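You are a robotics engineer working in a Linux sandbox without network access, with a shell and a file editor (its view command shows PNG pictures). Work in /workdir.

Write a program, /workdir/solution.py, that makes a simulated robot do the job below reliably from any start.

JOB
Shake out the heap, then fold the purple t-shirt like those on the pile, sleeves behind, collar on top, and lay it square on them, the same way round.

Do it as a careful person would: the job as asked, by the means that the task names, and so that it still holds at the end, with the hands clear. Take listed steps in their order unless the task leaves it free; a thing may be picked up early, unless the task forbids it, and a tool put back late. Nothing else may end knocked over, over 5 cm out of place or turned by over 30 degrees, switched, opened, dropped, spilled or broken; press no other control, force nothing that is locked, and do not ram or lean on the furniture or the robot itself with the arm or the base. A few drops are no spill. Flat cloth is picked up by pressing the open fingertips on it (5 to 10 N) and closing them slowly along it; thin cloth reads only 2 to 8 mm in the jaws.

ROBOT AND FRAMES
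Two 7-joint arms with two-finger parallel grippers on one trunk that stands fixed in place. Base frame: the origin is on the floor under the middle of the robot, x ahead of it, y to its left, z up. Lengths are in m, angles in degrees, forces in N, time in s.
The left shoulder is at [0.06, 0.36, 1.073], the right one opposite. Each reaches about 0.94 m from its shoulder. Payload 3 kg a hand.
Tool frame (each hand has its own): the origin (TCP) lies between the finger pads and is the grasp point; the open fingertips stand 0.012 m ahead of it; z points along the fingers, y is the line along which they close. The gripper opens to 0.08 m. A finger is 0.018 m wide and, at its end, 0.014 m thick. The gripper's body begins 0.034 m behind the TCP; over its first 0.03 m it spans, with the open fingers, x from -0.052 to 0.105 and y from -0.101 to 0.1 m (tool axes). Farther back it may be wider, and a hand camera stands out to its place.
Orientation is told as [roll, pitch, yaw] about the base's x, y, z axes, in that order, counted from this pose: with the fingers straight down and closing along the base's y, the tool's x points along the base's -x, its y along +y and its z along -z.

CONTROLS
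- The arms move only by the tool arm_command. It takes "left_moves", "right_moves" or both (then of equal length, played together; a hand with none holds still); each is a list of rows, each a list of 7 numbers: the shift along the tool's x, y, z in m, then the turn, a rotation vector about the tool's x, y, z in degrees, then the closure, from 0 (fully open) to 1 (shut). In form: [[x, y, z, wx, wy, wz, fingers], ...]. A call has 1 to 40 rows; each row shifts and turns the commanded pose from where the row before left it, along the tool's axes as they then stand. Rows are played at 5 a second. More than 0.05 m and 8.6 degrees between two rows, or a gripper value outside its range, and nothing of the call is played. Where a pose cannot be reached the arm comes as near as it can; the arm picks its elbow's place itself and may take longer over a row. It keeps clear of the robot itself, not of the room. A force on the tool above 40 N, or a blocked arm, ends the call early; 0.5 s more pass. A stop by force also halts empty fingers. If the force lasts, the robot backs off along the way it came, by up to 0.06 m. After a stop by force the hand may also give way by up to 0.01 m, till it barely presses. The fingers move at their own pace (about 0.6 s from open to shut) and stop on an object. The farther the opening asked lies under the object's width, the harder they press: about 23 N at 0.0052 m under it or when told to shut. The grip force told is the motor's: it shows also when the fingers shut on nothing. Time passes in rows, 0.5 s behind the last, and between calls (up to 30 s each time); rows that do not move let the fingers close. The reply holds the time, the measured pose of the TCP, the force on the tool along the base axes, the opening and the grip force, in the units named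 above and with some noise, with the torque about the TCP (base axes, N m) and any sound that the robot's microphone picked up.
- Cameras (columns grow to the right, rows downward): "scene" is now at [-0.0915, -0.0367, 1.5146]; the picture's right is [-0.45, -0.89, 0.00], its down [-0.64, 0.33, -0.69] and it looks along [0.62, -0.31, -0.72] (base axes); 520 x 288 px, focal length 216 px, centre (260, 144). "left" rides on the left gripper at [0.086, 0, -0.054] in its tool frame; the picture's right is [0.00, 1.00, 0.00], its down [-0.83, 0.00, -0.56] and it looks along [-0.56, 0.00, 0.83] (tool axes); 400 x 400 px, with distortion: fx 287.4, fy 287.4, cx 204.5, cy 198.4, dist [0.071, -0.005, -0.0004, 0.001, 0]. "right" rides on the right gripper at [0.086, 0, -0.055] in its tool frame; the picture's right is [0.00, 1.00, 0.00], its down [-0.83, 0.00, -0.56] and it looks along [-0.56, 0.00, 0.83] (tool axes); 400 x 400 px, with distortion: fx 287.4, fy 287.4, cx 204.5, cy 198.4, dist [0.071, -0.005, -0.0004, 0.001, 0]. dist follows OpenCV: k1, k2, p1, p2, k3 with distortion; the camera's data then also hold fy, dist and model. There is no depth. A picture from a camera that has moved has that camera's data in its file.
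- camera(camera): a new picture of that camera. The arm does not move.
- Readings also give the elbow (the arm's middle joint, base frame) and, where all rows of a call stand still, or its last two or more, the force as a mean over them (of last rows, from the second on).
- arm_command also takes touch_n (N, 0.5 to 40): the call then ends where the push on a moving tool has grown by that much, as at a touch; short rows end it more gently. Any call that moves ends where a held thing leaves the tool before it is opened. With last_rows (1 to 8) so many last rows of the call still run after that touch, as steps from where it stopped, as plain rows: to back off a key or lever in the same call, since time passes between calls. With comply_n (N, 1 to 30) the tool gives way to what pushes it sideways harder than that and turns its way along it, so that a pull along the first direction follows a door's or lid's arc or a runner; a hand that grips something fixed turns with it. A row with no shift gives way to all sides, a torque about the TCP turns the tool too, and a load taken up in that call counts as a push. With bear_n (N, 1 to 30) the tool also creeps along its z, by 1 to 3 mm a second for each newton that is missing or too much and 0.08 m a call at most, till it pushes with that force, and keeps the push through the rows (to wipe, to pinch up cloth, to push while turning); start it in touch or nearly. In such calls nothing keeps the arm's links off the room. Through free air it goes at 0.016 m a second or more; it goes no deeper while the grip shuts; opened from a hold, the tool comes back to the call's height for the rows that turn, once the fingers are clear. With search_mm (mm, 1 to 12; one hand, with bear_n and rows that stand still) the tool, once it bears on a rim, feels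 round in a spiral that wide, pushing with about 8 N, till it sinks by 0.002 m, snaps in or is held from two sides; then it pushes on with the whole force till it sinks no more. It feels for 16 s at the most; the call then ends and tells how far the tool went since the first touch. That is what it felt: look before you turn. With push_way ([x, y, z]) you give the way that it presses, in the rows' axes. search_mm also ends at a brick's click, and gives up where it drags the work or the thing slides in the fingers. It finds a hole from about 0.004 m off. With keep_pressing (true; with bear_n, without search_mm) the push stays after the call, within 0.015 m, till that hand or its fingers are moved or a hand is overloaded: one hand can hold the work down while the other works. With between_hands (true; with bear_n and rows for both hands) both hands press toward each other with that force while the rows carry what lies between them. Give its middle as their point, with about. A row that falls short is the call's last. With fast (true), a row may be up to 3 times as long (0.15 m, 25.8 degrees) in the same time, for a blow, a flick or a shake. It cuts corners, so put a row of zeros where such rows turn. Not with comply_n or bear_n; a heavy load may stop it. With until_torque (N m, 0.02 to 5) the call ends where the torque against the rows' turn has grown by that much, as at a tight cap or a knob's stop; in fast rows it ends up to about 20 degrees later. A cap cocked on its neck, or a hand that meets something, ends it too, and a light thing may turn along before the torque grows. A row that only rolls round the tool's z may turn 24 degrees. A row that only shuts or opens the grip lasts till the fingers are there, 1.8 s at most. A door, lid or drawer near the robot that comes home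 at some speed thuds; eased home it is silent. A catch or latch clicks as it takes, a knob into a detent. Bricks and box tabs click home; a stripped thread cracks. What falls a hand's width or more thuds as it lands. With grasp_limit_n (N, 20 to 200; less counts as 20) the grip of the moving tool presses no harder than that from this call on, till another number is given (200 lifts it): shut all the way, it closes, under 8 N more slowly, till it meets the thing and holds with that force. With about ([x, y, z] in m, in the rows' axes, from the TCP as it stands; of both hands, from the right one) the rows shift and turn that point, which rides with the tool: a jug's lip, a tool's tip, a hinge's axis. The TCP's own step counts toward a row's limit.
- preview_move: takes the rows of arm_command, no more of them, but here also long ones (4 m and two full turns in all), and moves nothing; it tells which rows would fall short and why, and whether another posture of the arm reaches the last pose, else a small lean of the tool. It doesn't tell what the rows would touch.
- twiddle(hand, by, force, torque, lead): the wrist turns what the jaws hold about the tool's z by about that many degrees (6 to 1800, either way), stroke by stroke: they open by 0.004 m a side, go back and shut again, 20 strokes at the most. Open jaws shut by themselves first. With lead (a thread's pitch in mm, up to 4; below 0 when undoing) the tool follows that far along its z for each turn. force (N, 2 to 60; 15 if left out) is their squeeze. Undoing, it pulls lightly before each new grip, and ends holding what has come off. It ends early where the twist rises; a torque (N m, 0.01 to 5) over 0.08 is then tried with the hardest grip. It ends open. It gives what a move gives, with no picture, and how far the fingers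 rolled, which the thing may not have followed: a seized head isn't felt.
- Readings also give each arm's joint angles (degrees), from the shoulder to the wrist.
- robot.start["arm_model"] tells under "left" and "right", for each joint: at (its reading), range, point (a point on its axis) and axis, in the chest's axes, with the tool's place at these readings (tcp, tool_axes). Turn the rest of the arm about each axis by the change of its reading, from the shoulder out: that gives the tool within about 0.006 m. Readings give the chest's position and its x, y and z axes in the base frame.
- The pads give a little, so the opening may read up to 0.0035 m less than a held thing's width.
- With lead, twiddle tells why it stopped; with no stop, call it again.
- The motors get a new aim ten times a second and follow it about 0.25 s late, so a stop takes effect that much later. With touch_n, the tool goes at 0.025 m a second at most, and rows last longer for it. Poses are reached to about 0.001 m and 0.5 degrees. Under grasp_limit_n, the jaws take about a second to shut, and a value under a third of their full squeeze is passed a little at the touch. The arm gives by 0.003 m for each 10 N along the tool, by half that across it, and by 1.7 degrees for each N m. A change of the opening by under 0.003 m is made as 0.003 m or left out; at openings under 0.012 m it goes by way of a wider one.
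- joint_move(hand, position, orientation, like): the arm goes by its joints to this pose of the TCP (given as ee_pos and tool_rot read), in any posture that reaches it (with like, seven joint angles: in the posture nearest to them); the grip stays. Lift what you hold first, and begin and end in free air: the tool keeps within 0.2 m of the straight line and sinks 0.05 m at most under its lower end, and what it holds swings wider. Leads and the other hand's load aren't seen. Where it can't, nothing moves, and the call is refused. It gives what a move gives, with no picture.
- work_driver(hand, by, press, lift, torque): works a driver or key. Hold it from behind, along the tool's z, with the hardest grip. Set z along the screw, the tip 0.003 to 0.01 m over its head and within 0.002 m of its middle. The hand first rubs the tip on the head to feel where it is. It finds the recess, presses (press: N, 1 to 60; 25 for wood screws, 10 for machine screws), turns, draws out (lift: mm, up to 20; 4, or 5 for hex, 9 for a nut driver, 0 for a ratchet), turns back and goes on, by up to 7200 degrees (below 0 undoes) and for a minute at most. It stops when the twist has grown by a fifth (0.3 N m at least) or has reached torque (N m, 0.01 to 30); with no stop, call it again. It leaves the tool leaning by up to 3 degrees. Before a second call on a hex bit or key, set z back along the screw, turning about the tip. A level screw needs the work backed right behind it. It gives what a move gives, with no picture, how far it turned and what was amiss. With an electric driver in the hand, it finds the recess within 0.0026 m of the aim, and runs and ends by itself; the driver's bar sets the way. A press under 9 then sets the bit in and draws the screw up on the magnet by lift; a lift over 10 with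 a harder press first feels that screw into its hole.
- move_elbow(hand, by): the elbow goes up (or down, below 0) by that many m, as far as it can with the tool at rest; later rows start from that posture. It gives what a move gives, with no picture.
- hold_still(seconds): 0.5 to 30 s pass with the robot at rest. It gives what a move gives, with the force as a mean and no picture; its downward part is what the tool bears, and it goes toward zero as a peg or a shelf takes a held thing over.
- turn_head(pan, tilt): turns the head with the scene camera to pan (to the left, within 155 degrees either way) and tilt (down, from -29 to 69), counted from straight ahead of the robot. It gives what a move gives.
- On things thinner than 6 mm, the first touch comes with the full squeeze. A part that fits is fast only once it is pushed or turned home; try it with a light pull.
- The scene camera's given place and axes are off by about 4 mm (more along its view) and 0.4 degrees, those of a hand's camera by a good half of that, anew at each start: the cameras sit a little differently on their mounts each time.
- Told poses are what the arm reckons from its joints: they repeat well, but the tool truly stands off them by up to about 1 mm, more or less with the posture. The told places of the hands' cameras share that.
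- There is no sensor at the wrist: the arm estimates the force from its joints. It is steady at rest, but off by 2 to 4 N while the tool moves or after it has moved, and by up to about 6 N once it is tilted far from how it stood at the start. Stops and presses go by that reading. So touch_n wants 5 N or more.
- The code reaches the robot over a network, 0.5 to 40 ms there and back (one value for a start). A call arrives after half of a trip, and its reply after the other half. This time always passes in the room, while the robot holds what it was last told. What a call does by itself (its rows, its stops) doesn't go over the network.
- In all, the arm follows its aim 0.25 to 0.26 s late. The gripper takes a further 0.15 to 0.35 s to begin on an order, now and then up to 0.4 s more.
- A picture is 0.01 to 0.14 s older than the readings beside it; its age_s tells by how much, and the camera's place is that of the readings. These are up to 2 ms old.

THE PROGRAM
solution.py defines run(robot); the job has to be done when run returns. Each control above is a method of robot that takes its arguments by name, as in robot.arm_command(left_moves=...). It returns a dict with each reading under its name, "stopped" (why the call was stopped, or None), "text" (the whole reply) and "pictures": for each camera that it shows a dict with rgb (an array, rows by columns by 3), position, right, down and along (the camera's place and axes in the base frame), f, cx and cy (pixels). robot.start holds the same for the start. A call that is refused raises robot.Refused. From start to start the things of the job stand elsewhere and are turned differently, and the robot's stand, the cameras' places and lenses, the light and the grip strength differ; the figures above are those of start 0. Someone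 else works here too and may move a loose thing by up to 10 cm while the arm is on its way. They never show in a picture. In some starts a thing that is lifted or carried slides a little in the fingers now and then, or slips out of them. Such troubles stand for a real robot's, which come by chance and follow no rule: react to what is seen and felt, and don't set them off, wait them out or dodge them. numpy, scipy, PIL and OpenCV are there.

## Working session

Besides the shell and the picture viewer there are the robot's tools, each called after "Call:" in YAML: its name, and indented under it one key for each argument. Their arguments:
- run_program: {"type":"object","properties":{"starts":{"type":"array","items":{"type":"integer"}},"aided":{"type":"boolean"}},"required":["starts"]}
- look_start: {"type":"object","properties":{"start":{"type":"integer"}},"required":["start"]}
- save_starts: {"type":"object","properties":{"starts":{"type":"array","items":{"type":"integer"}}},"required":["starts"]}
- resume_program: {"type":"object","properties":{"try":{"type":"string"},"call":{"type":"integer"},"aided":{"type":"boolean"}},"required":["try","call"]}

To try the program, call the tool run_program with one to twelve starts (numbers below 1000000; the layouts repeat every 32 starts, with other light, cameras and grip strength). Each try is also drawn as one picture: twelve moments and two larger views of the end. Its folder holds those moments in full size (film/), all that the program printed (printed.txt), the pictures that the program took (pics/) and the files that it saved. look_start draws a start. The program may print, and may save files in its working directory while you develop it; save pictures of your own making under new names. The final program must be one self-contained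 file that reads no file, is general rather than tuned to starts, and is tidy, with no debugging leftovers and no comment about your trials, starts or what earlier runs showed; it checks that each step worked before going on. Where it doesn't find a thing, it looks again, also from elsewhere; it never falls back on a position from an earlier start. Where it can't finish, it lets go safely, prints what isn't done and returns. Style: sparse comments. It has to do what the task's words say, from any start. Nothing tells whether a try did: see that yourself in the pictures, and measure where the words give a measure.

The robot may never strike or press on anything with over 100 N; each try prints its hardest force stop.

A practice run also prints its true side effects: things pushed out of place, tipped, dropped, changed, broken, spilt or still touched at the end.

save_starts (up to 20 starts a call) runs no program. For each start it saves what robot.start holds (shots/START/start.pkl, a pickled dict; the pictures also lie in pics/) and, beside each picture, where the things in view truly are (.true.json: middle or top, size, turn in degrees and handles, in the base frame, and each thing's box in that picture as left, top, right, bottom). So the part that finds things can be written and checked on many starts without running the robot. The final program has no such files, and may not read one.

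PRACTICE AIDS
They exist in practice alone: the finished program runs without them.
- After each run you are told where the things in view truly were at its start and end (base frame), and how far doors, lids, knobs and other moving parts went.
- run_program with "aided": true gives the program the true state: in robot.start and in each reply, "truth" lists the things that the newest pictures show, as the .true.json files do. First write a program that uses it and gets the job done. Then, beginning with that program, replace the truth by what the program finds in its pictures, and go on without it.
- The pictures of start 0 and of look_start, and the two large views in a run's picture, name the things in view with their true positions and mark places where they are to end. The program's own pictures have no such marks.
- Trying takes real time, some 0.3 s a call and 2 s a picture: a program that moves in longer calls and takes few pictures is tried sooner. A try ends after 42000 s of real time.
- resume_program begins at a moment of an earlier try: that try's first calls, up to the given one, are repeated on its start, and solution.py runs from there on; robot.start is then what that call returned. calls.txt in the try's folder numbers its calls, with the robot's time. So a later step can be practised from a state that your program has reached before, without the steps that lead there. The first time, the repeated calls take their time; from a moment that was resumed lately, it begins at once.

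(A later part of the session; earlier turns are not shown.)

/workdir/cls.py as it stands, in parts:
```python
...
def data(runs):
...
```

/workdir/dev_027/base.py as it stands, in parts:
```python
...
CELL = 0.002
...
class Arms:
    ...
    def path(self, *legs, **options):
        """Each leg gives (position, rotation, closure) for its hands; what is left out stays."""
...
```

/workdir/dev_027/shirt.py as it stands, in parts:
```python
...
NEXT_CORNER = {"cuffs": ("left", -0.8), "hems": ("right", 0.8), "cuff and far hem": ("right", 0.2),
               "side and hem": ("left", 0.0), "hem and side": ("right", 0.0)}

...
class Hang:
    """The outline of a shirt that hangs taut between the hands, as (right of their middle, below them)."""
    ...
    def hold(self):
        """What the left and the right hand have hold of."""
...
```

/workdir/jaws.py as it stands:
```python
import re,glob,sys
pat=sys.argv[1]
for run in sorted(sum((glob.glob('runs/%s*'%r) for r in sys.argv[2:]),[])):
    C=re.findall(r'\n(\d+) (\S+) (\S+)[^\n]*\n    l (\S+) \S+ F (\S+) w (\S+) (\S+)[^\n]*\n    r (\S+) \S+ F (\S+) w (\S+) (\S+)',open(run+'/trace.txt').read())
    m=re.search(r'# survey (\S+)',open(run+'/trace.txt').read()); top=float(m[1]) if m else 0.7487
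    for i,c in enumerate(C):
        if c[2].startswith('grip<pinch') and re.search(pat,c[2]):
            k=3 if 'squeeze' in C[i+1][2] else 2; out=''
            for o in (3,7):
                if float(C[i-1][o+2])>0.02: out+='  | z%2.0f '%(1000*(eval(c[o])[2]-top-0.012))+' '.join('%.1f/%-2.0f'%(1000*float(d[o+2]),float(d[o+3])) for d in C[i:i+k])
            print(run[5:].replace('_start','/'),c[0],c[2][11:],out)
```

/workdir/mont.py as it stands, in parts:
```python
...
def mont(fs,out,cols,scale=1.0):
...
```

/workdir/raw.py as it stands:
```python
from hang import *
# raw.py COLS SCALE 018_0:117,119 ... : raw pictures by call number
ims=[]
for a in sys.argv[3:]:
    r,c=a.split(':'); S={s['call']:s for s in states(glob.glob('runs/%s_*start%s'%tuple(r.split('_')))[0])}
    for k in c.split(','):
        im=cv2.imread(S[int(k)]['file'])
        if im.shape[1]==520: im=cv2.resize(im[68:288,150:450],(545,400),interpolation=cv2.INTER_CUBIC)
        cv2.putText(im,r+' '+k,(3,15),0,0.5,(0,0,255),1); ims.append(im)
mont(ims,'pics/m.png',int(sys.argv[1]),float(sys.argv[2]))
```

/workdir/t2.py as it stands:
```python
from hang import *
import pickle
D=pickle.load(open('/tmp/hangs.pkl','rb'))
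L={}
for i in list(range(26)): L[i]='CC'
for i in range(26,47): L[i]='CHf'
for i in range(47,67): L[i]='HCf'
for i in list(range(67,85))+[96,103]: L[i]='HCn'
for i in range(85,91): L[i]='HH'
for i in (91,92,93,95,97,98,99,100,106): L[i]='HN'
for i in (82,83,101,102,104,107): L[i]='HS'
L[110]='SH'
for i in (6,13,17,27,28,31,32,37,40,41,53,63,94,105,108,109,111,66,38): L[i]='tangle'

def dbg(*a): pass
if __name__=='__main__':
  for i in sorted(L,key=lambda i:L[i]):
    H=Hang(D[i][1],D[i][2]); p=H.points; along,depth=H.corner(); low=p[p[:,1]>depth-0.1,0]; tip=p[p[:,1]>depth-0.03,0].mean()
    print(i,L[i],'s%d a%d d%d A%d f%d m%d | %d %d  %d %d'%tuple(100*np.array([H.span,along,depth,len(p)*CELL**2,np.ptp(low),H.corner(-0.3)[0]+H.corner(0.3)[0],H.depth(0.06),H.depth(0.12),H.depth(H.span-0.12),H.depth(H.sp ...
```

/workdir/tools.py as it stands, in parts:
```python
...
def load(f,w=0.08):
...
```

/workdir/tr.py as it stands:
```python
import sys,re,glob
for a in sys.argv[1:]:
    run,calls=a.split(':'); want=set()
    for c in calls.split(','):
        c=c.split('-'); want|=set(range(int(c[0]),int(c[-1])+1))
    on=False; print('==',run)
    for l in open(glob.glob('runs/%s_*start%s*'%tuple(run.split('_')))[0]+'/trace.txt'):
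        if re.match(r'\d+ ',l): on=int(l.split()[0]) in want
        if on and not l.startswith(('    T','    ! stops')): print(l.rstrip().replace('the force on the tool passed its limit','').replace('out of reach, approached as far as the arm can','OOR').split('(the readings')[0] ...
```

View /workdir/pics/m.png

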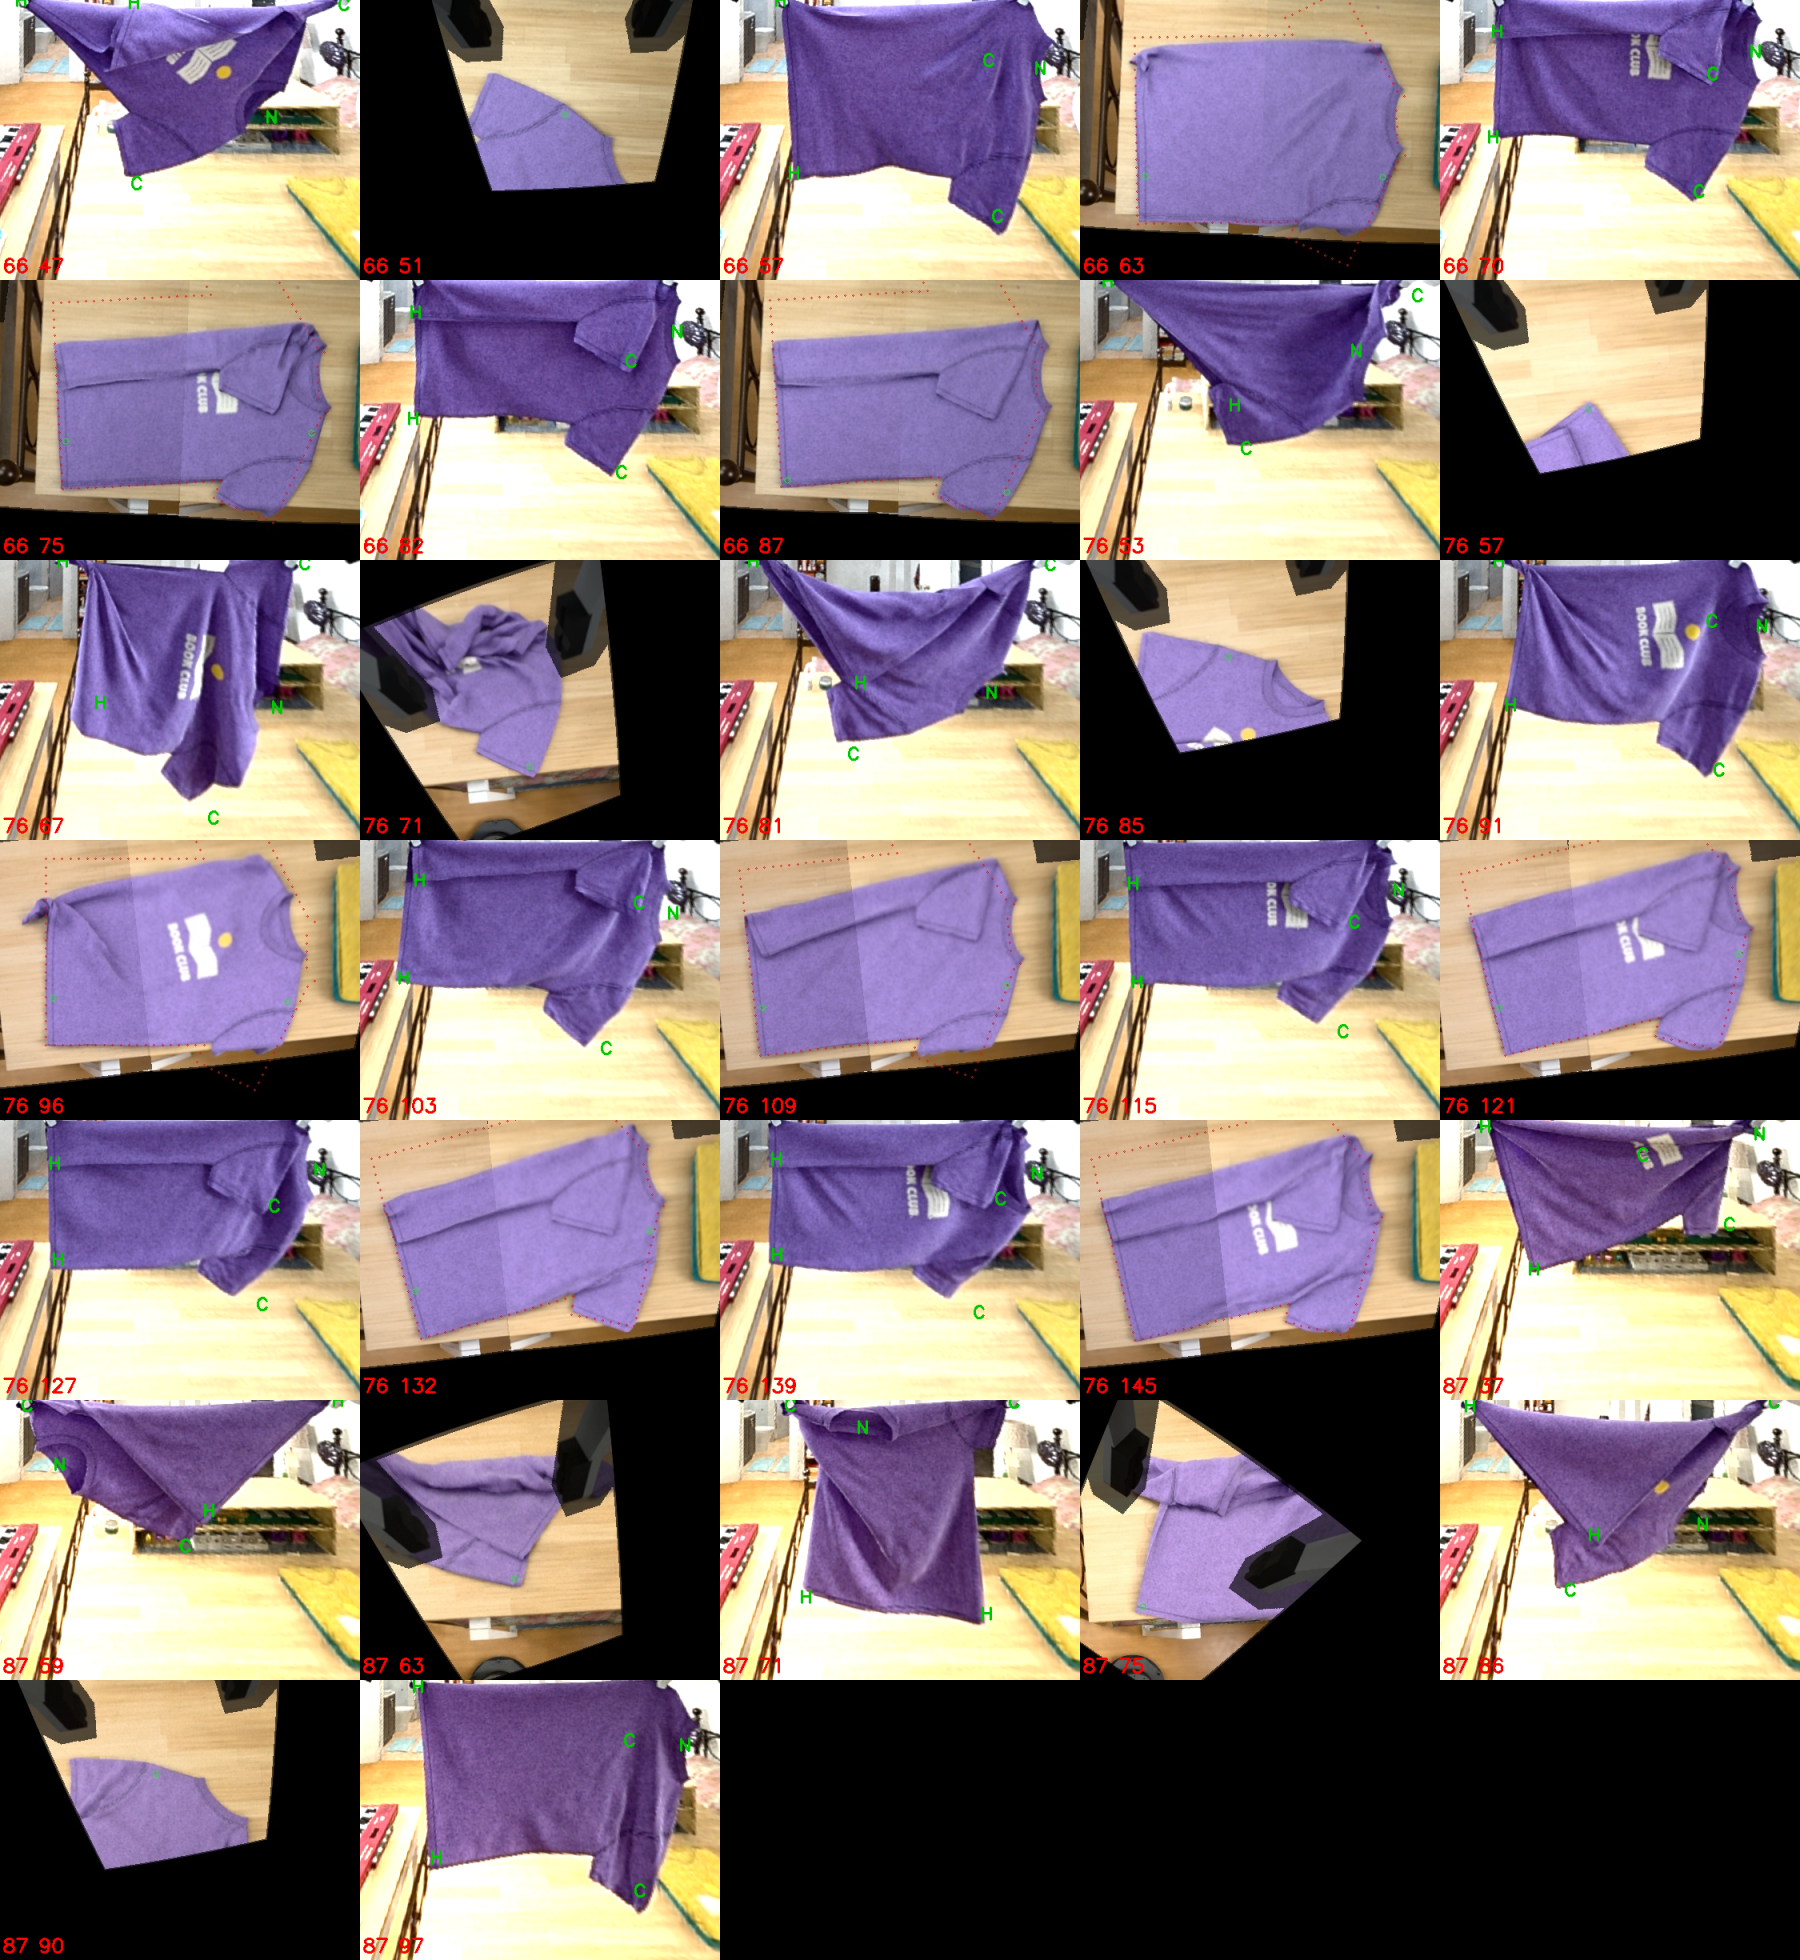

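```bash
cd /workdir && python3 tr.py 027_66:88-92 | cut -c1-220; python3 tr.py 027_71:94-100 | cut -c1-220; python3 jaws.py 'fold_side' 027; python3 jaws.py 'fold_side' 026; python3 jaws.py 'fold_side' 024;  grep survey runs/027_start66/trace.txt | tail -1
```

```text
== 027_66
88 171.1 pinch<fold_side<make_strip 11:47:43
    l [0.488,0.0186,0.7684] [-0,24,-80] F [-0.2,-0.2,3.5] w 0.0397 0.0 e [0.26,0.19,1.27] q [39,38,3,109,-20,54,-23]
    r [0.4578,-0.5266,0.7667] [0,0,80] F [0.7,-0.3,-0.1] w 0.04 0.0 e [0.25,-0.39,1.33] q [-3,23,-14,147,26,12,-123]
89 173.9 grip<pinch<fold_side 11:48:36
    l [0.4877,0.0221,0.7645] [-0,24,-80] F [0.2,0.1,4.4] w 0.0 3.8 e [0.26,0.19,1.27] q [39,38,3,110,-20,53,-23]
    r [0.4589,-0.5271,0.7617] [-0,-0,80] F [1.7,1.8,6.2] w 0.0048 7.2 e [0.26,-0.39,1.33] q [-5,24,-13,146,27,12,-123]
90 175.3 pinch<fold_side<make_strip 11:49:06
    l [0.4878,0.0223,0.7716] [-0,24,-80] F [-0.4,0.7,1] w 0.0 3.6 e [0.26,0.19,1.27] q [39,37,3,110,-20,54,-23]
    r [0.4575,-0.527,0.7665] [0,-0,80] F [1.6,-0.5,-0.9] w 0.0048 7.1 e [0.25,-0.39,1.33] q [-4,23,-14,147,26,12,-122]
# TROUBLE the left hand holds nothing
91 177.0 release<clear_table<tidy 11:49:28
    l [0.4877,0.0218,0.8519] [-0,24,-80] F [-1.1,-0.4,1.6] w 0.04 0.1 e [0.23,0.22,1.31] q [38,28,4,112,-18,61,-25]
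    r [0.4577,-0.5273,0.7668] [0,-0,80] F [1.3,-0.5,-0.3] w 0.0048 6.8 e [0.25,-0.39,1.33] q [-4,23,-14,147,26,12,-122]
92 183.2 set_down<tidy<persist 11:51:41
    l [0.4814,0.1831,1.047] [0,0,-50] F [-1.1,-0.8,1.7] w 0.08 0.1 e [0.07,0.36,1.4] q [26,-14,-4,138,-1,56,-27]
    r [0.6633,-0.2048,0.8765] [0,-10,14] F [1.7,-0.1,-0.3] w 0.0045 7.0 e [0.26,-0.32,1.33] q [10,25,4,119,-4,26,2]
== 027_71
94 176.6 take_tail<hang_by_tails<open_out 12:05:26
    l [0.4407,0.2419,1.048] [-0,0,-50] F [0,1,0] w 0.0775 0.0 e [0.03,0.44,1.39] q [43,-27,-24,147,-13,59,-23]
    r [0.601,-0.393,1.296] [-0,-20,-3] F [-1.2,1.7,-2.2] w 0.0039 30.6 e [0.07,-0.48,1.38] q [62,-27,-51,107,-27,72,18]
95 180.4 take_tail<hang_by_tails<open_out 12:07:03
    l [0.4404,0.2424,1.048] [-0,0,-50] F [-0.5,1.3,0.3] w 0.0775 0.0 e [0.03,0.44,1.39] q [43,-27,-24,147,-13,59,-23]
    r [0.5853,-0.0419,1.017] [-0,8,-0] F [-0.5,0.9,-1] w 0.0801 0.2 e [0.28,-0.38,1.31] q [156,-35,-115,100,-28,73,49]
96 180.4 look<view<take_tail ['right']
97 183.0 pinch<take_tail<hang_by_tails 12:07:19
    l [0.4404,0.2418,1.048] [-0,0,-50] F [-0.1,-0.9,0.1] w 0.0775 0.1 e [0.03,0.44,1.39] q [43,-27,-24,147,-13,59,-23]
    r [0.6202,-0.0853,0.7668] [0,1,-62] F [-0.9,1.5,-1.3] w 0.0551 0.0 e [0.35,-0.39,1.21] q [164,-54,-135,105,-53,45,119]
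98 183.8 grip<pinch<take_tail 12:07:33
    l [0.4403,0.2419,1.048] [-0,0,-50] F [-0.1,-1,0.2] w 0.0775 0.0 e [0.03,0.44,1.39] q [43,-27,-24,147,-13,59,-23]
    r [0.6202,-0.0852,0.7668] [0,1,-62] F [-0.9,1.5,-1.2] w 0.0551 0.1 e [0.36,-0.38,1.21] q [164,-54,-135,105,-53,45,119]
    ! right hand OOR: row 1 (row 1: joint 1, 7 at its end (1 is at the shoulder); short by 0.001 m and 0.0 degrees)
99 185.8 pinch<take_tail<hang_by_tails 12:08:01
    l [0.4404,0.2418,1.048] [-0,0,-50] F [-0.1,-1,0.1] w 0.0775 0.0 e [0.03,0.44,1.39] q [43,-27,-24,147,-13,59,-23]
    r [0.6205,-0.0851,0.7752] [0,1,-62] F [-1.4,-0.9,1.1] w 0.0 22.4 e [0.35,-0.39,1.21] q [163,-53,-134,105,-53,45,119]
# TROUBLE the right hand holds nothing
100 187.7 release<clear_table<tidy 12:08:04
    l [0.4403,0.2417,1.048] [-0,0,-50] F [0,0,-0.1] w 0.0775 0.0 e [0.03,0.44,1.39] q [43,-27,-24,147,-13,59,-23]
    r [0.6195,-0.0842,0.8551] [0,0,-62] F [-0.3,-0.2,-0.5] w 0.04 0.0 e [0.32,-0.39,1.26] q [159,-45,-128,108,-46,51,116]
027/66 89 fold_side   | z 5 0.0/4  0.0/4   | z 2 4.8/7  4.8/7 
027/84 131 fold_side   | z 2 2.3/36 2.3/36  | z-1 3.8/7  3.8/7 
027/87 129 fold_side   | z 5 3.4/24 3.4/24  | z 2 3.6/9  3.9/9 
026/46 124 fold_side   | z 5 3.2/14 3.0/14  | z 3 2.2/17 2.2/18
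026/61 123 fold_side   | z 5 2.5/18 2.5/19 2.5/19  | z 2 4.6/7  4.6/6  4.6/6 
# survey 0.7474 Frame([0.457,0.1042],-2.5) Frame([0.6741,-0.6755],9.5)
```

```bash
cd /workdir && cat hang.py t4.py t6.py tools.py jaws.py; ls runs
```

```text
from tools import *
import re,os
def states(run):
    L=open(run+'/trace.txt').read().split('\n'); out=[]; P={}
    fs=sorted(glob.glob(run+'/pics/*.png'),key=lambda f:int(os.path.basename(f).split('_')[0]))
    fs=[f for f in fs if not os.path.basename(f).startswith('000')]; k=0; fs=fs[len(fs)-sum(bool(re.match(r'\d+ \S+ look',l)) for l in L):]
    for i,l in enumerate(L):
        if l.startswith('    l ') or l.startswith('    r '): P[l[4]]=np.array(eval(l.split()[1])); P[l[4]+'w']=float(l.split()[6])
        if l.startswith('# survey'): P['top']=float(l.split()[2])
        if re.match(r'\d+ \S+ look',l):
            T=None
            if L[i+1].startswith('    T'): t=L[i+1].split(); T=np.array(eval(t[1])+[eval(t[2])])
            out.append(dict(P,file=fs[k],call=int(l.split()[0]),where=l.split()[2],T=T)); k+=1
    return out
if __name__=='__main__':
    ims=[]
    for run in sys.argv[1:]:
        S=states(run)
        for s,n in zip(S,S[1:]+[{'where':''}]):
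            if 'spread' in s['where'] and 'spread' not in n['where']:
                sh=upright(load(s['file']),s['l'],s['r']); im=sh.rgb[:360,40:510,::-1].copy()
                im=np.clip(im*1.5,0,255).astype(np.uint8)
                if s['T'] is not None:
                    for k,c in enumerate(sh.cell(s['T'])): cv2.putText(im,'HHCCN'[k],(int(c[1])-44,int(c[0])+5),0,0.7,(0,200,0),2)
                cv2.putText(im,s['file'][5:16]+' %d'%s['call'],(3,350),0,0.7,(0,0,255),2); ims.append(im)
        while len(ims)%5 and len(sys.argv)<8: ims.append(ims[0]*0)
    mont(ims,'pics/m.png',5,0.72)
from t2 import *
import tools; tools.dbg=lambda *a:None
import collections
C=collections.defaultdict(list)
for i in sorted(L):
    C[L[i],Hang(D[i][1],D[i][2]).hold()].append(i)
for k in sorted(C): print(k,len(C[k]),C[k][:14])
from t2 import *
import tools,cls; tools.dbg=lambda *a:None
def f(m,s):
    H=Hang(m,s); p=H.points; along,depth=H.corner(); low=p[p[:,1]>depth-0.1,0]
    return 100*np.array([H.span,along,depth,len(p)*CELL**2,np.ptp(low),H.depth(0.06),H.depth(0.12),H.depth(0.22),H.depth(H.span-0.22),H.depth(H.span-0.12),H.depth(H.span-0.02)])
np.set_printoptions(linewidth=200,formatter={'float':lambda x:'%3.0f'%x})
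print('span along depth area foot | 6 12 22 | -22 -12 -2')
for k in ('CC','CHf','HCf','HCn','HH','HS'):
    F=np.array([f(D[i][1],D[i][2]) for i in L if L[i]==k]); print(k.ljust(4),F.min(0),np.median(F,0),F.max(0))
for i in L:
    if L[i] in('tangle','HN') and D[i][2]>0.6: print(L[i],D[i][3],f(D[i][1],D[i][2]))
for d in cls.data(sorted(glob.glob('runs/026*'))): print(d[0],d[3],f(d[1],d[2]),Hang(d[1],d[2]).hold())
import json,glob,sys,numpy as np,cv2
from mont import mont
exec(open('/workdir/dev/base.py').read())
exec(open('/workdir/dev/vis.py').read())
def load(f,w=0.08):
    f=f.replace('.png','')
    p=json.load(open(f+'.json'))
    for k in ('position','right','down','along','dist'):
        if k in p: p[k]=np.array(p[k],float)
    p['rgb']=cv2.imread(f+'.png')[...,::-1].copy()
    if 'dist' in p:
        y=p['right'];z=-0.5632*p['down']+0.8264*p['along'];x=np.cross(y,z);R=np.column_stack([x,y,z])
        p['tcp']=p['position']-R@[0.086,0,-0.054]
        p['fingers']=finger_corners(p['tcp'],R,w)
    return p
def wall(p,x,y0=0.45,y1=-0.65,z0=1.6,z1=0.7,res=0.002):
    Z,Y=np.meshgrid(np.arange(z0,z1,-res),np.arange(y0,y1,-res),indexing='ij')
    uv=project(p,np.stack([Z*0+x,Y,Z],-1)).astype(np.float32)
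    return cv2.remap(p['rgb'][...,::-1],uv[...,0],uv[...,1],cv2.INTER_CUBIC)
def top(p,z,x0=1.1,x1=0.3,y0=0.3,y1=-0.95,res=0.002,grid=True):
    X,Y=np.meshgrid(np.arange(x0,x1,-res),np.arange(y0,y1,-res),indexing='ij')
    uv=project(p,np.stack([X,Y,X*0+z],-1)).astype(np.float32)
    im=cv2.remap(p['rgb'][...,::-1],uv[...,0],uv[...,1],cv2.INTER_CUBIC)
    if grid:
        for x in np.arange(0,1.3,0.1):
            for y in np.arange(-1.2,0.5,0.1):
                cv2.circle(im,(int(round((y0-y)/res)),int(round((x0-x)/res))),2 if abs(y)<1e-6 or abs(x-0.5)<1e-6 else 1,(0,0,255),-1)
    return im
exec(open('/workdir/dev/shirt.py').read())
import re,glob,sys
pat=sys.argv[1]
for run in sorted(sum((glob.glob('runs/%s*'%r) for r in sys.argv[2:]),[])):
    C=re.findall(r'\n(\d+) (\S+) (\S+)[^\n]*\n    l (\S+) \S+ F (\S+) w (\S+) (\S+)[^\n]*\n    r (\S+) \S+ F (\S+) w (\S+) (\S+)',open(run+'/trace.txt').read())
    m=re.search(r'# survey (\S+)',open(run+'/trace.txt').read()); top=float(m[1]) if m else 0.7487
    for i,c in enumerate(C):
        if c[2].startswith('grip<pinch') and re.search(pat,c[2]):
            k=3 if 'squeeze' in C[i+1][2] else 2; out=''
            for o in (3,7):
                if float(C[i-1][o+2])>0.02: out+='  | z%2.0f '%(1000*(eval(c[o])[2]-top-0.012))+' '.join('%.1f/%-2.0f'%(1000*float(d[o+2]),float(d[o+3])) for d in C[i:i+k])
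            print(run[5:].replace('_start','/'),c[0],c[2][11:],out)
002_start1
004_start0
005_start0
005_start1
005_start6
005_start9
006_start9
007_start0
007_start1
007_start10
007_start11
007_start2
007_start3
007_start4
007_start5
007_start6
007_start7
007_start8
007_start9
008_start0
008_start1
008_start2
008_start4
008_start8
008_start9
009_start2
009_start9
010_start0
010_start1
010_start2
010_start4
010_start8
010_start9
011_start0
011_start1
011_start10
011_start11
011_start2
011_start3
011_start4
011_start5
011_start6
011_start7
011_start8
011_start9
012_start0
012_start1
012_start2
012_start4
012_start5
012_start8
013_start0
013_start4
013_start9
014_start0
014_start2
014_start4
014_start9
015_start4
016_start0
016_start4
016_start7
016_start9
017_start4
017_start9
018_start0
018_start1
018_start3
018_start4
018_start6
018_start7
019_start2
020_start2
021_start2
022_start2
023_start2
024_start11
024_start14
024_start2
024_start27
024_start29
024_start9
025_start2
026_start33
026_start35
026_start41
026_start46
026_start59
026_start61
027_start66
027_start71
027_start76
027_start84
027_start87
027_start94
```

```bash
cd /workdir && cat t2.py cls.py feat.py | head -90
```

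```text
from hang import *
import pickle
D=pickle.load(open('/tmp/hangs.pkl','rb'))
L={}
for i in list(range(26)): L[i]='CC'
for i in range(26,47): L[i]='CHf'
for i in range(47,67): L[i]='HCf'
for i in list(range(67,85))+[96,103]: L[i]='HCn'
for i in range(85,91): L[i]='HH'
for i in (91,92,93,95,97,98,99,100,106): L[i]='HN'
for i in (82,83,101,102,104,107): L[i]='HS'
L[110]='SH'
for i in (6,13,17,27,28,31,32,37,40,41,53,63,94,105,108,109,111,66,38): L[i]='tangle'

def dbg(*a): pass
if __name__=='__main__':
  for i in sorted(L,key=lambda i:L[i]):
    H=Hang(D[i][1],D[i][2]); p=H.points; along,depth=H.corner(); low=p[p[:,1]>depth-0.1,0]; tip=p[p[:,1]>depth-0.03,0].mean()
    print(i,L[i],'s%d a%d d%d A%d f%d m%d | %d %d  %d %d'%tuple(100*np.array([H.span,along,depth,len(p)*CELL**2,np.ptp(low),H.corner(-0.3)[0]+H.corner(0.3)[0],H.depth(0.06),H.depth(0.12),H.depth(H.span-0.12),H.depth(H.span-0.02)])),end='\n' if i%2 else '   ##   ')
from hang import *
import pickle
def data(runs):
    out=[]
    for run in runs:
        if not os.path.exists(run+'/trace.txt'): continue
        try: S=states(run)
        except Exception as e: print(run,e); continue
        for s,n in zip(S,S[1:]+[{'where':''}]):
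            if 'spread' in s['where'] and 'spread' not in n['where'] and s['T'] is not None and 'turn_over' not in s['where']:
                sh=upright(load(s['file']),s['l'],s['r']); lab=''
                for h in 'lr':
                    d=np.linalg.norm(s['T']-s[h],axis=1); k=np.argmin(d); lab+=['H+','H-','C-','C+','N '][k]+'%02d '%(100*d[k])
                try: out.append((run[5:].replace('_start','/')+':%d'%s['call'],cloth(sh),np.linalg.norm(s['l']-s['r']),lab,sh.rgb,sh.cell(s['T']),s['where']))
                except Trouble: pass
    return out
if __name__=='__main__':
    D=data(sorted(glob.glob('runs/0*')))
    D.sort(key=lambda d:(d[3][0],d[3][5],d[3][1]==d[3][6]))
    pickle.dump(D,open('/tmp/hangs.pkl','wb')); print(len(D))
from hang import *
import pickle
R=[]
for run in sorted(glob.glob('runs/01[0-9]_start*')):
    S=states(run)
    for s,n in zip(S,S[1:]+[{'where':''}]):
        if 'spread<open_out' in s['where'] and 'spread' not in n['where'] and s['T'] is not None:
            sh=upright(load(s['file']),s['l'],s['r']); m=ndimage.binary_fill_holes(cloth(sh)); span=np.linalg.norm(s['l']-s['r'])
            lab=''
            for h in 'lr':
                d=np.linalg.norm(s['T']-s[h],axis=1); k=d.argmin(); lab+=['H0','H1','C1','C0','N '][k]+'(%2d) '%(100*d[k])
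            R.append((lab,run[5:8]+'_'+run.split('start')[1]+':%d'%s['call'],span,m))
pickle.dump(R,open('/tmp/hangs.pkl','wb'))
for lab,name,span,m in sorted(R,key=lambda r:(r[0][0],r[0][7],r[0][1]==r[0][8])):
    P=np.argwhere(m)[:,::-1]*CELL-[0.55,0]; lo=P[P[:,1].argmax()]
    d=lambda x:P[abs(P[:,0]-x)<0.005,1].max(initial=0)
    print(lab,'%-11s'%name,'s%2d'%(100*span),'lo %3d %2d'%tuple(100*lo),'A%2d'%(m.sum()*CELL**2*100),'w%2d'%(100*np.ptp(P[P[:,1]>lo[1]-0.08,0])),'d %2d %2d'%(100*d(0.12-span/2),100*d(span/2-0.12)))
```

```bash
cd /workdir && cat > t7.py <<'E'
from cls import *
import tools; tools.dbg=lambda *a:None
if not os.path.exists('/tmp/hangs2.pkl'):
    D=data(sorted(glob.glob('runs/0*')))
    D.sort(key=lambda d:(d[3][0],d[3][5],d[3][1]==d[3][6]))
    pickle.dump(D,open('/tmp/hangs2.pkl','wb'))
D=pickle.load(open('/tmp/hangs2.pkl','rb'))
def draw(idx,pick=None,cols=7):
    ims=[]
    for i in idx:
        d=D[i]; H=Hang(d[1],d[2]); im=np.clip(d[4][:340,50:500,::-1]*1.5,0,255).astype(np.uint8).copy()
        im[~ndimage.binary_fill_holes(d[1])[:340,50:500]]=235
        for k,c in enumerate(d[5]): cv2.putText(im,'HHCCN'[k],(int(c[1])-58,int(c[0])+12),0,1,(0,170,0),3)
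        cv2.putText(im,'%d %s s%d'%(i,H.hold(),100*d[2]),(3,332),0,0.9,(0,0,255),2)
        if pick:
            p=pick(H); cv2.circle(im,(int((p[0]+0.55)/CELL)-50,int(p[1]/CELL)),12,(0,0,255),3)
        im[:,-3:]=0; ims.append(im)
    mont(ims,'pics/m.png',cols,1850/450/cols)
if __name__=='__main__':
    print(len(D))
    idx=[i for i,d in enumerate(D) if Hang(d[1],d[2]).hold() in('tangle','hem and side','side and hem','hems')]
    print(len(idx)); draw(idx,cols=8)
E
python3 t7.py
```

```text
161
62
```

View /workdir/pics/m.png

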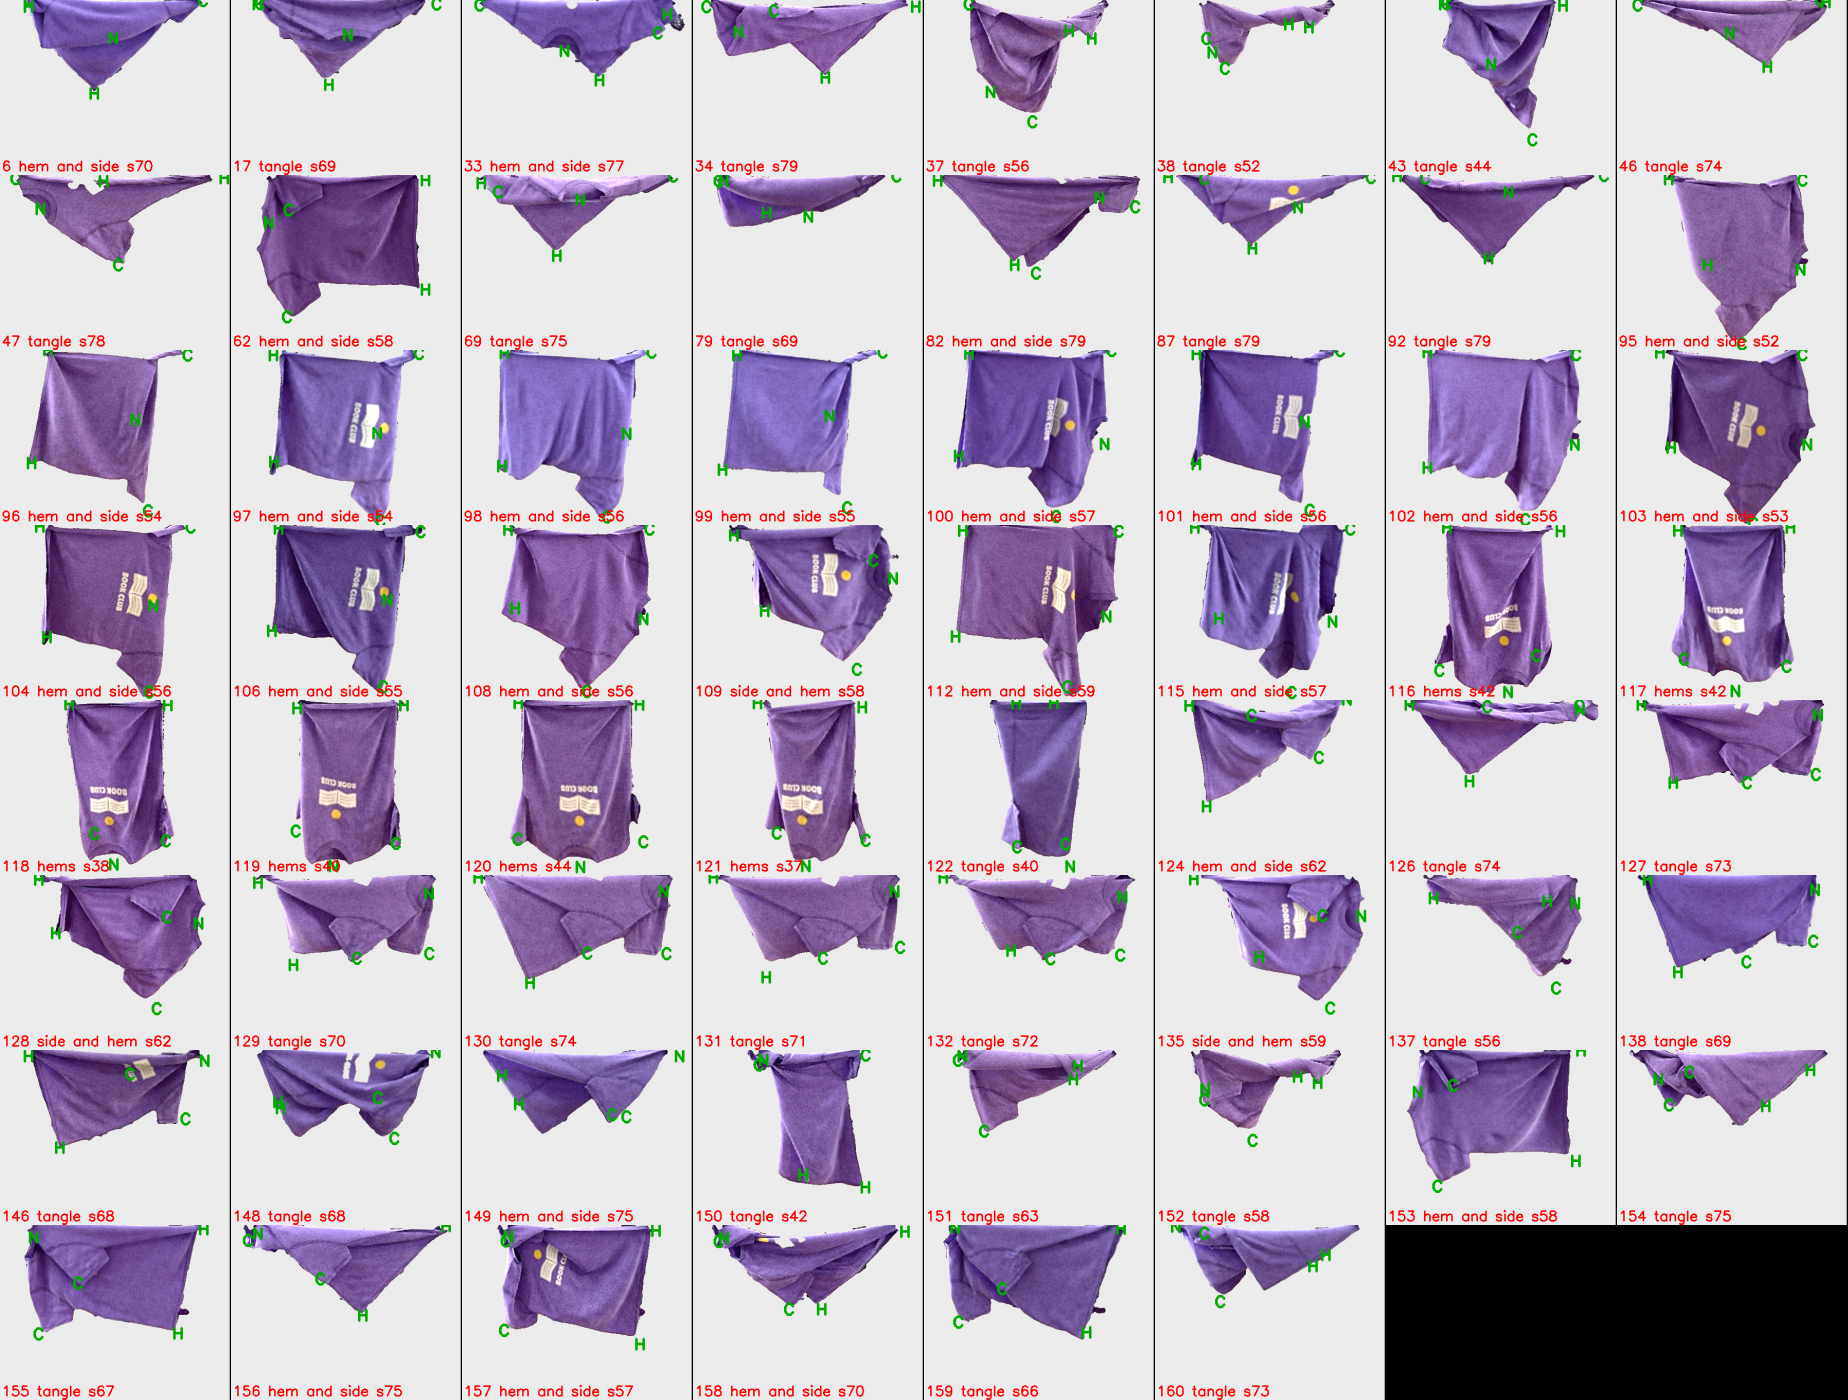

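```bash
cd /workdir && python3 raw.py 5 0.92 027_87:194,198,202,205,208,211,214 027_84:204,209,213,216,219; for s in 87 84; do awk '/judge/{f=1} f&&/^# (plan|pile|expect)|    [PT] /' runs/027_start$s/trace.txt | cut -c1-200; echo; done
```

```text
    T [[0.549,-0.14,0.788],[0.626,-0.128,0.786],[0.511,-0.202,0.799],[0.548,-0.18,0.787]] [0.592,-0.079,0.781] 0.28
# expect Frame([0.6053,-0.239],91.7)
    T [[0.549,-0.14,0.788],[0.626,-0.128,0.786],[0.511,-0.202,0.799],[0.548,-0.18,0.787]] [0.592,-0.079,0.781] 0.28
    P y [0.608, -0.238, 0.77] 91.0
    P t [0.606, -0.232, 0.75] 90.0
# pile Frame([0.5959,-0.2464],92.3) [0.3713,0.2818]
# plan 0.4671 [[180,0.0237,-169.2],[270,0.2095,-300],[270,0.1362,-159.3]]
# expect Frame([0.5961,-0.2701],88.3)
    T [[0.557,-0.17,0.788],[0.634,-0.162,0.786],[0.516,-0.23,0.799],[0.554,-0.21,0.787]] [0.602,-0.111,0.781] 0.27
    P y [0.611, -0.27, 0.77] 89.0
    P t [0.611, -0.261, 0.75] 88.0
# pile Frame([0.598,-0.279],90.0) [0.37,0.284]
# plan 0.4363 [[270,0.2532,-300],[270,0.0875,-116.4]]
# expect Frame([0.7833,-0.4237],14.0)
    T [[0.865,-0.348,0.788],[0.893,-0.42,0.786],[0.797,-0.324,0.798],[0.826,-0.355,0.788]] [0.933,-0.377,0.781] 0.28
    P y [0.782, -0.426, 0.77] 14.0
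    P t [0.787, -0.415, 0.75] 13.0
# pile Frame([0.766,-0.4167],14.2) [0.3648,0.2842]
# plan 0.1153 [[270,0.0961,-82.29],[0,0.0139,-177.7]]
# expect Frame([0.783,-0.5112],6.3)
    T [[0.889,-0.451,0.788],[0.908,-0.527,0.786],[0.825,-0.419,0.798],[0.849,-0.454,0.788]] [0.953,-0.489,0.781] 0.28
    P y [0.797, -0.519, 0.77] 6.0
    P t [0.804, -0.51, 0.75] 5.0
# pile Frame([0.7841,-0.5077],7.1) [0.3649,0.2843]
# plan 0.0179 [[0,0.0137,-260]]
# expect Frame([0.7978,-0.5065],3.6)
    T [[0.889,-0.451,0.788],[0.908,-0.527,0.786],[0.825,-0.419,0.798],[0.849,-0.454,0.788]] [0.953,-0.489,0.781] 0.28
    P y [0.797, -0.519, 0.77] 6.0
    P t [0.804, -0.51, 0.75] 5.0
# pile Frame([0.7859,-0.5073],7.1) [0.3614,0.2841]
# plan 0.0166 [[270,0.0061,-5.607],[0,0.0106,-239.7]]
# expect Frame([0.7867,-0.5134],7.0)
    T [[0.889,-0.455,0.788],[0.909,-0.53,0.786],[0.824,-0.424,0.797],[0.849,-0.459,0.788]] [0.954,-0.492,0.781] 0.28
    P y [0.798, -0.524, 0.77] 7.0
    P t [0.805, -0.514, 0.75] 6.0
# pile Frame([0.7868,-0.5135],8.3) [0.3617,0.285]
# plan 0.0171 [[0,0.0123,-260]]
# expect Frame([0.799,-0.512],5.1)
    T [[0.897,-0.456,0.788],[0.915,-0.532,0.787],[0.833,-0.423,0.797],[0.857,-0.458,0.788]] [0.961,-0.494,0.781] 0.28
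    P y [0.804, -0.523, 0.77] 6.0
    P t [0.811, -0.514, 0.75] 5.0
# pile Frame([0.7929,-0.5108],6.6) [0.3604,0.284]
# plan 0.01 []

    T [[0.507,-0.116,0.784],[0.611,-0.106,0.782],[0.493,-0.151,0.806],[0.473,-0.198,0.787]] [0.57,-0.036,0.782] 0.29
# expect Frame([0.5783,-0.2176],86.5)
    T [[0.507,-0.116,0.784],[0.611,-0.106,0.782],[0.493,-0.151,0.806],[0.473,-0.198,0.787]] [0.57,-0.036,0.782] 0.29
    P y [0.584, -0.211, 0.767] 86.0
    P t [0.587, -0.206, 0.747] 83.0
# pile Frame([0.57,-0.217],90.0) [0.382,0.292]
# plan 0.6041 [[270,0.2581,-300],[0,0.037,-145.6],[270,0.2616,-82.04]]
# expect Frame([0.7564,-0.3665],12.6)
    T [[0.837,-0.265,0.784],[0.877,-0.361,0.782],[0.799,-0.262,0.805],[0.749,-0.255,0.787]] [0.931,-0.301,0.783] 0.3
    P y [0.768, -0.366, 0.767] 12.0
    P t [0.767, -0.351, 0.747] 13.0
# pile Frame([0.7543,-0.3595],15.0) [0.3835,0.2921]
# plan 0.3094 [[270,0.2573,-116.2],[0,0.0228,22.8]]
# expect Frame([0.7545,-0.6139],-14.9)
    T [[0.871,-0.579,0.784],[0.862,-0.683,0.782],[0.839,-0.558,0.805],[0.797,-0.53,0.787]] [0.938,-0.654,0.783] 0.3
    P y [0.763, -0.637, 0.767] -15.0
    P t [0.768, -0.623, 0.747] -14.0
# pile Frame([0.7526,-0.6265],-12.1) [0.3791,0.2943]
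# plan 0.024 [[90,0.012,-175.8],[0,0.0219,0.3921]]
# expect Frame([0.7553,-0.6148],-14.2)
    T [[0.875,-0.571,0.783],[0.862,-0.675,0.782],[0.843,-0.55,0.804],[0.802,-0.52,0.787]] [0.939,-0.649,0.783] 0.3
    P y [0.765, -0.626, 0.767] -17.0
    P t [0.769, -0.613, 0.747] -16.0
# pile Frame([0.7563,-0.6147],-14.5) [0.3831,0.2934]
# plan 0.021 [[0,0.021,9.738]]
# expect Frame([0.7766,-0.6199],-14.3)
    T [[0.883,-0.571,0.784],[0.872,-0.675,0.782],[0.85,-0.55,0.804],[0.81,-0.521,0.787]] [0.948,-0.648,0.782] 0.3
    P y [0.774, -0.627, 0.767] -16.0
    P t [0.778, -0.615, 0.747] -15.0
# pile Frame([0.7642,-0.6156],-13.8) [0.3825,0.2935]
# plan 0.0133 []
```

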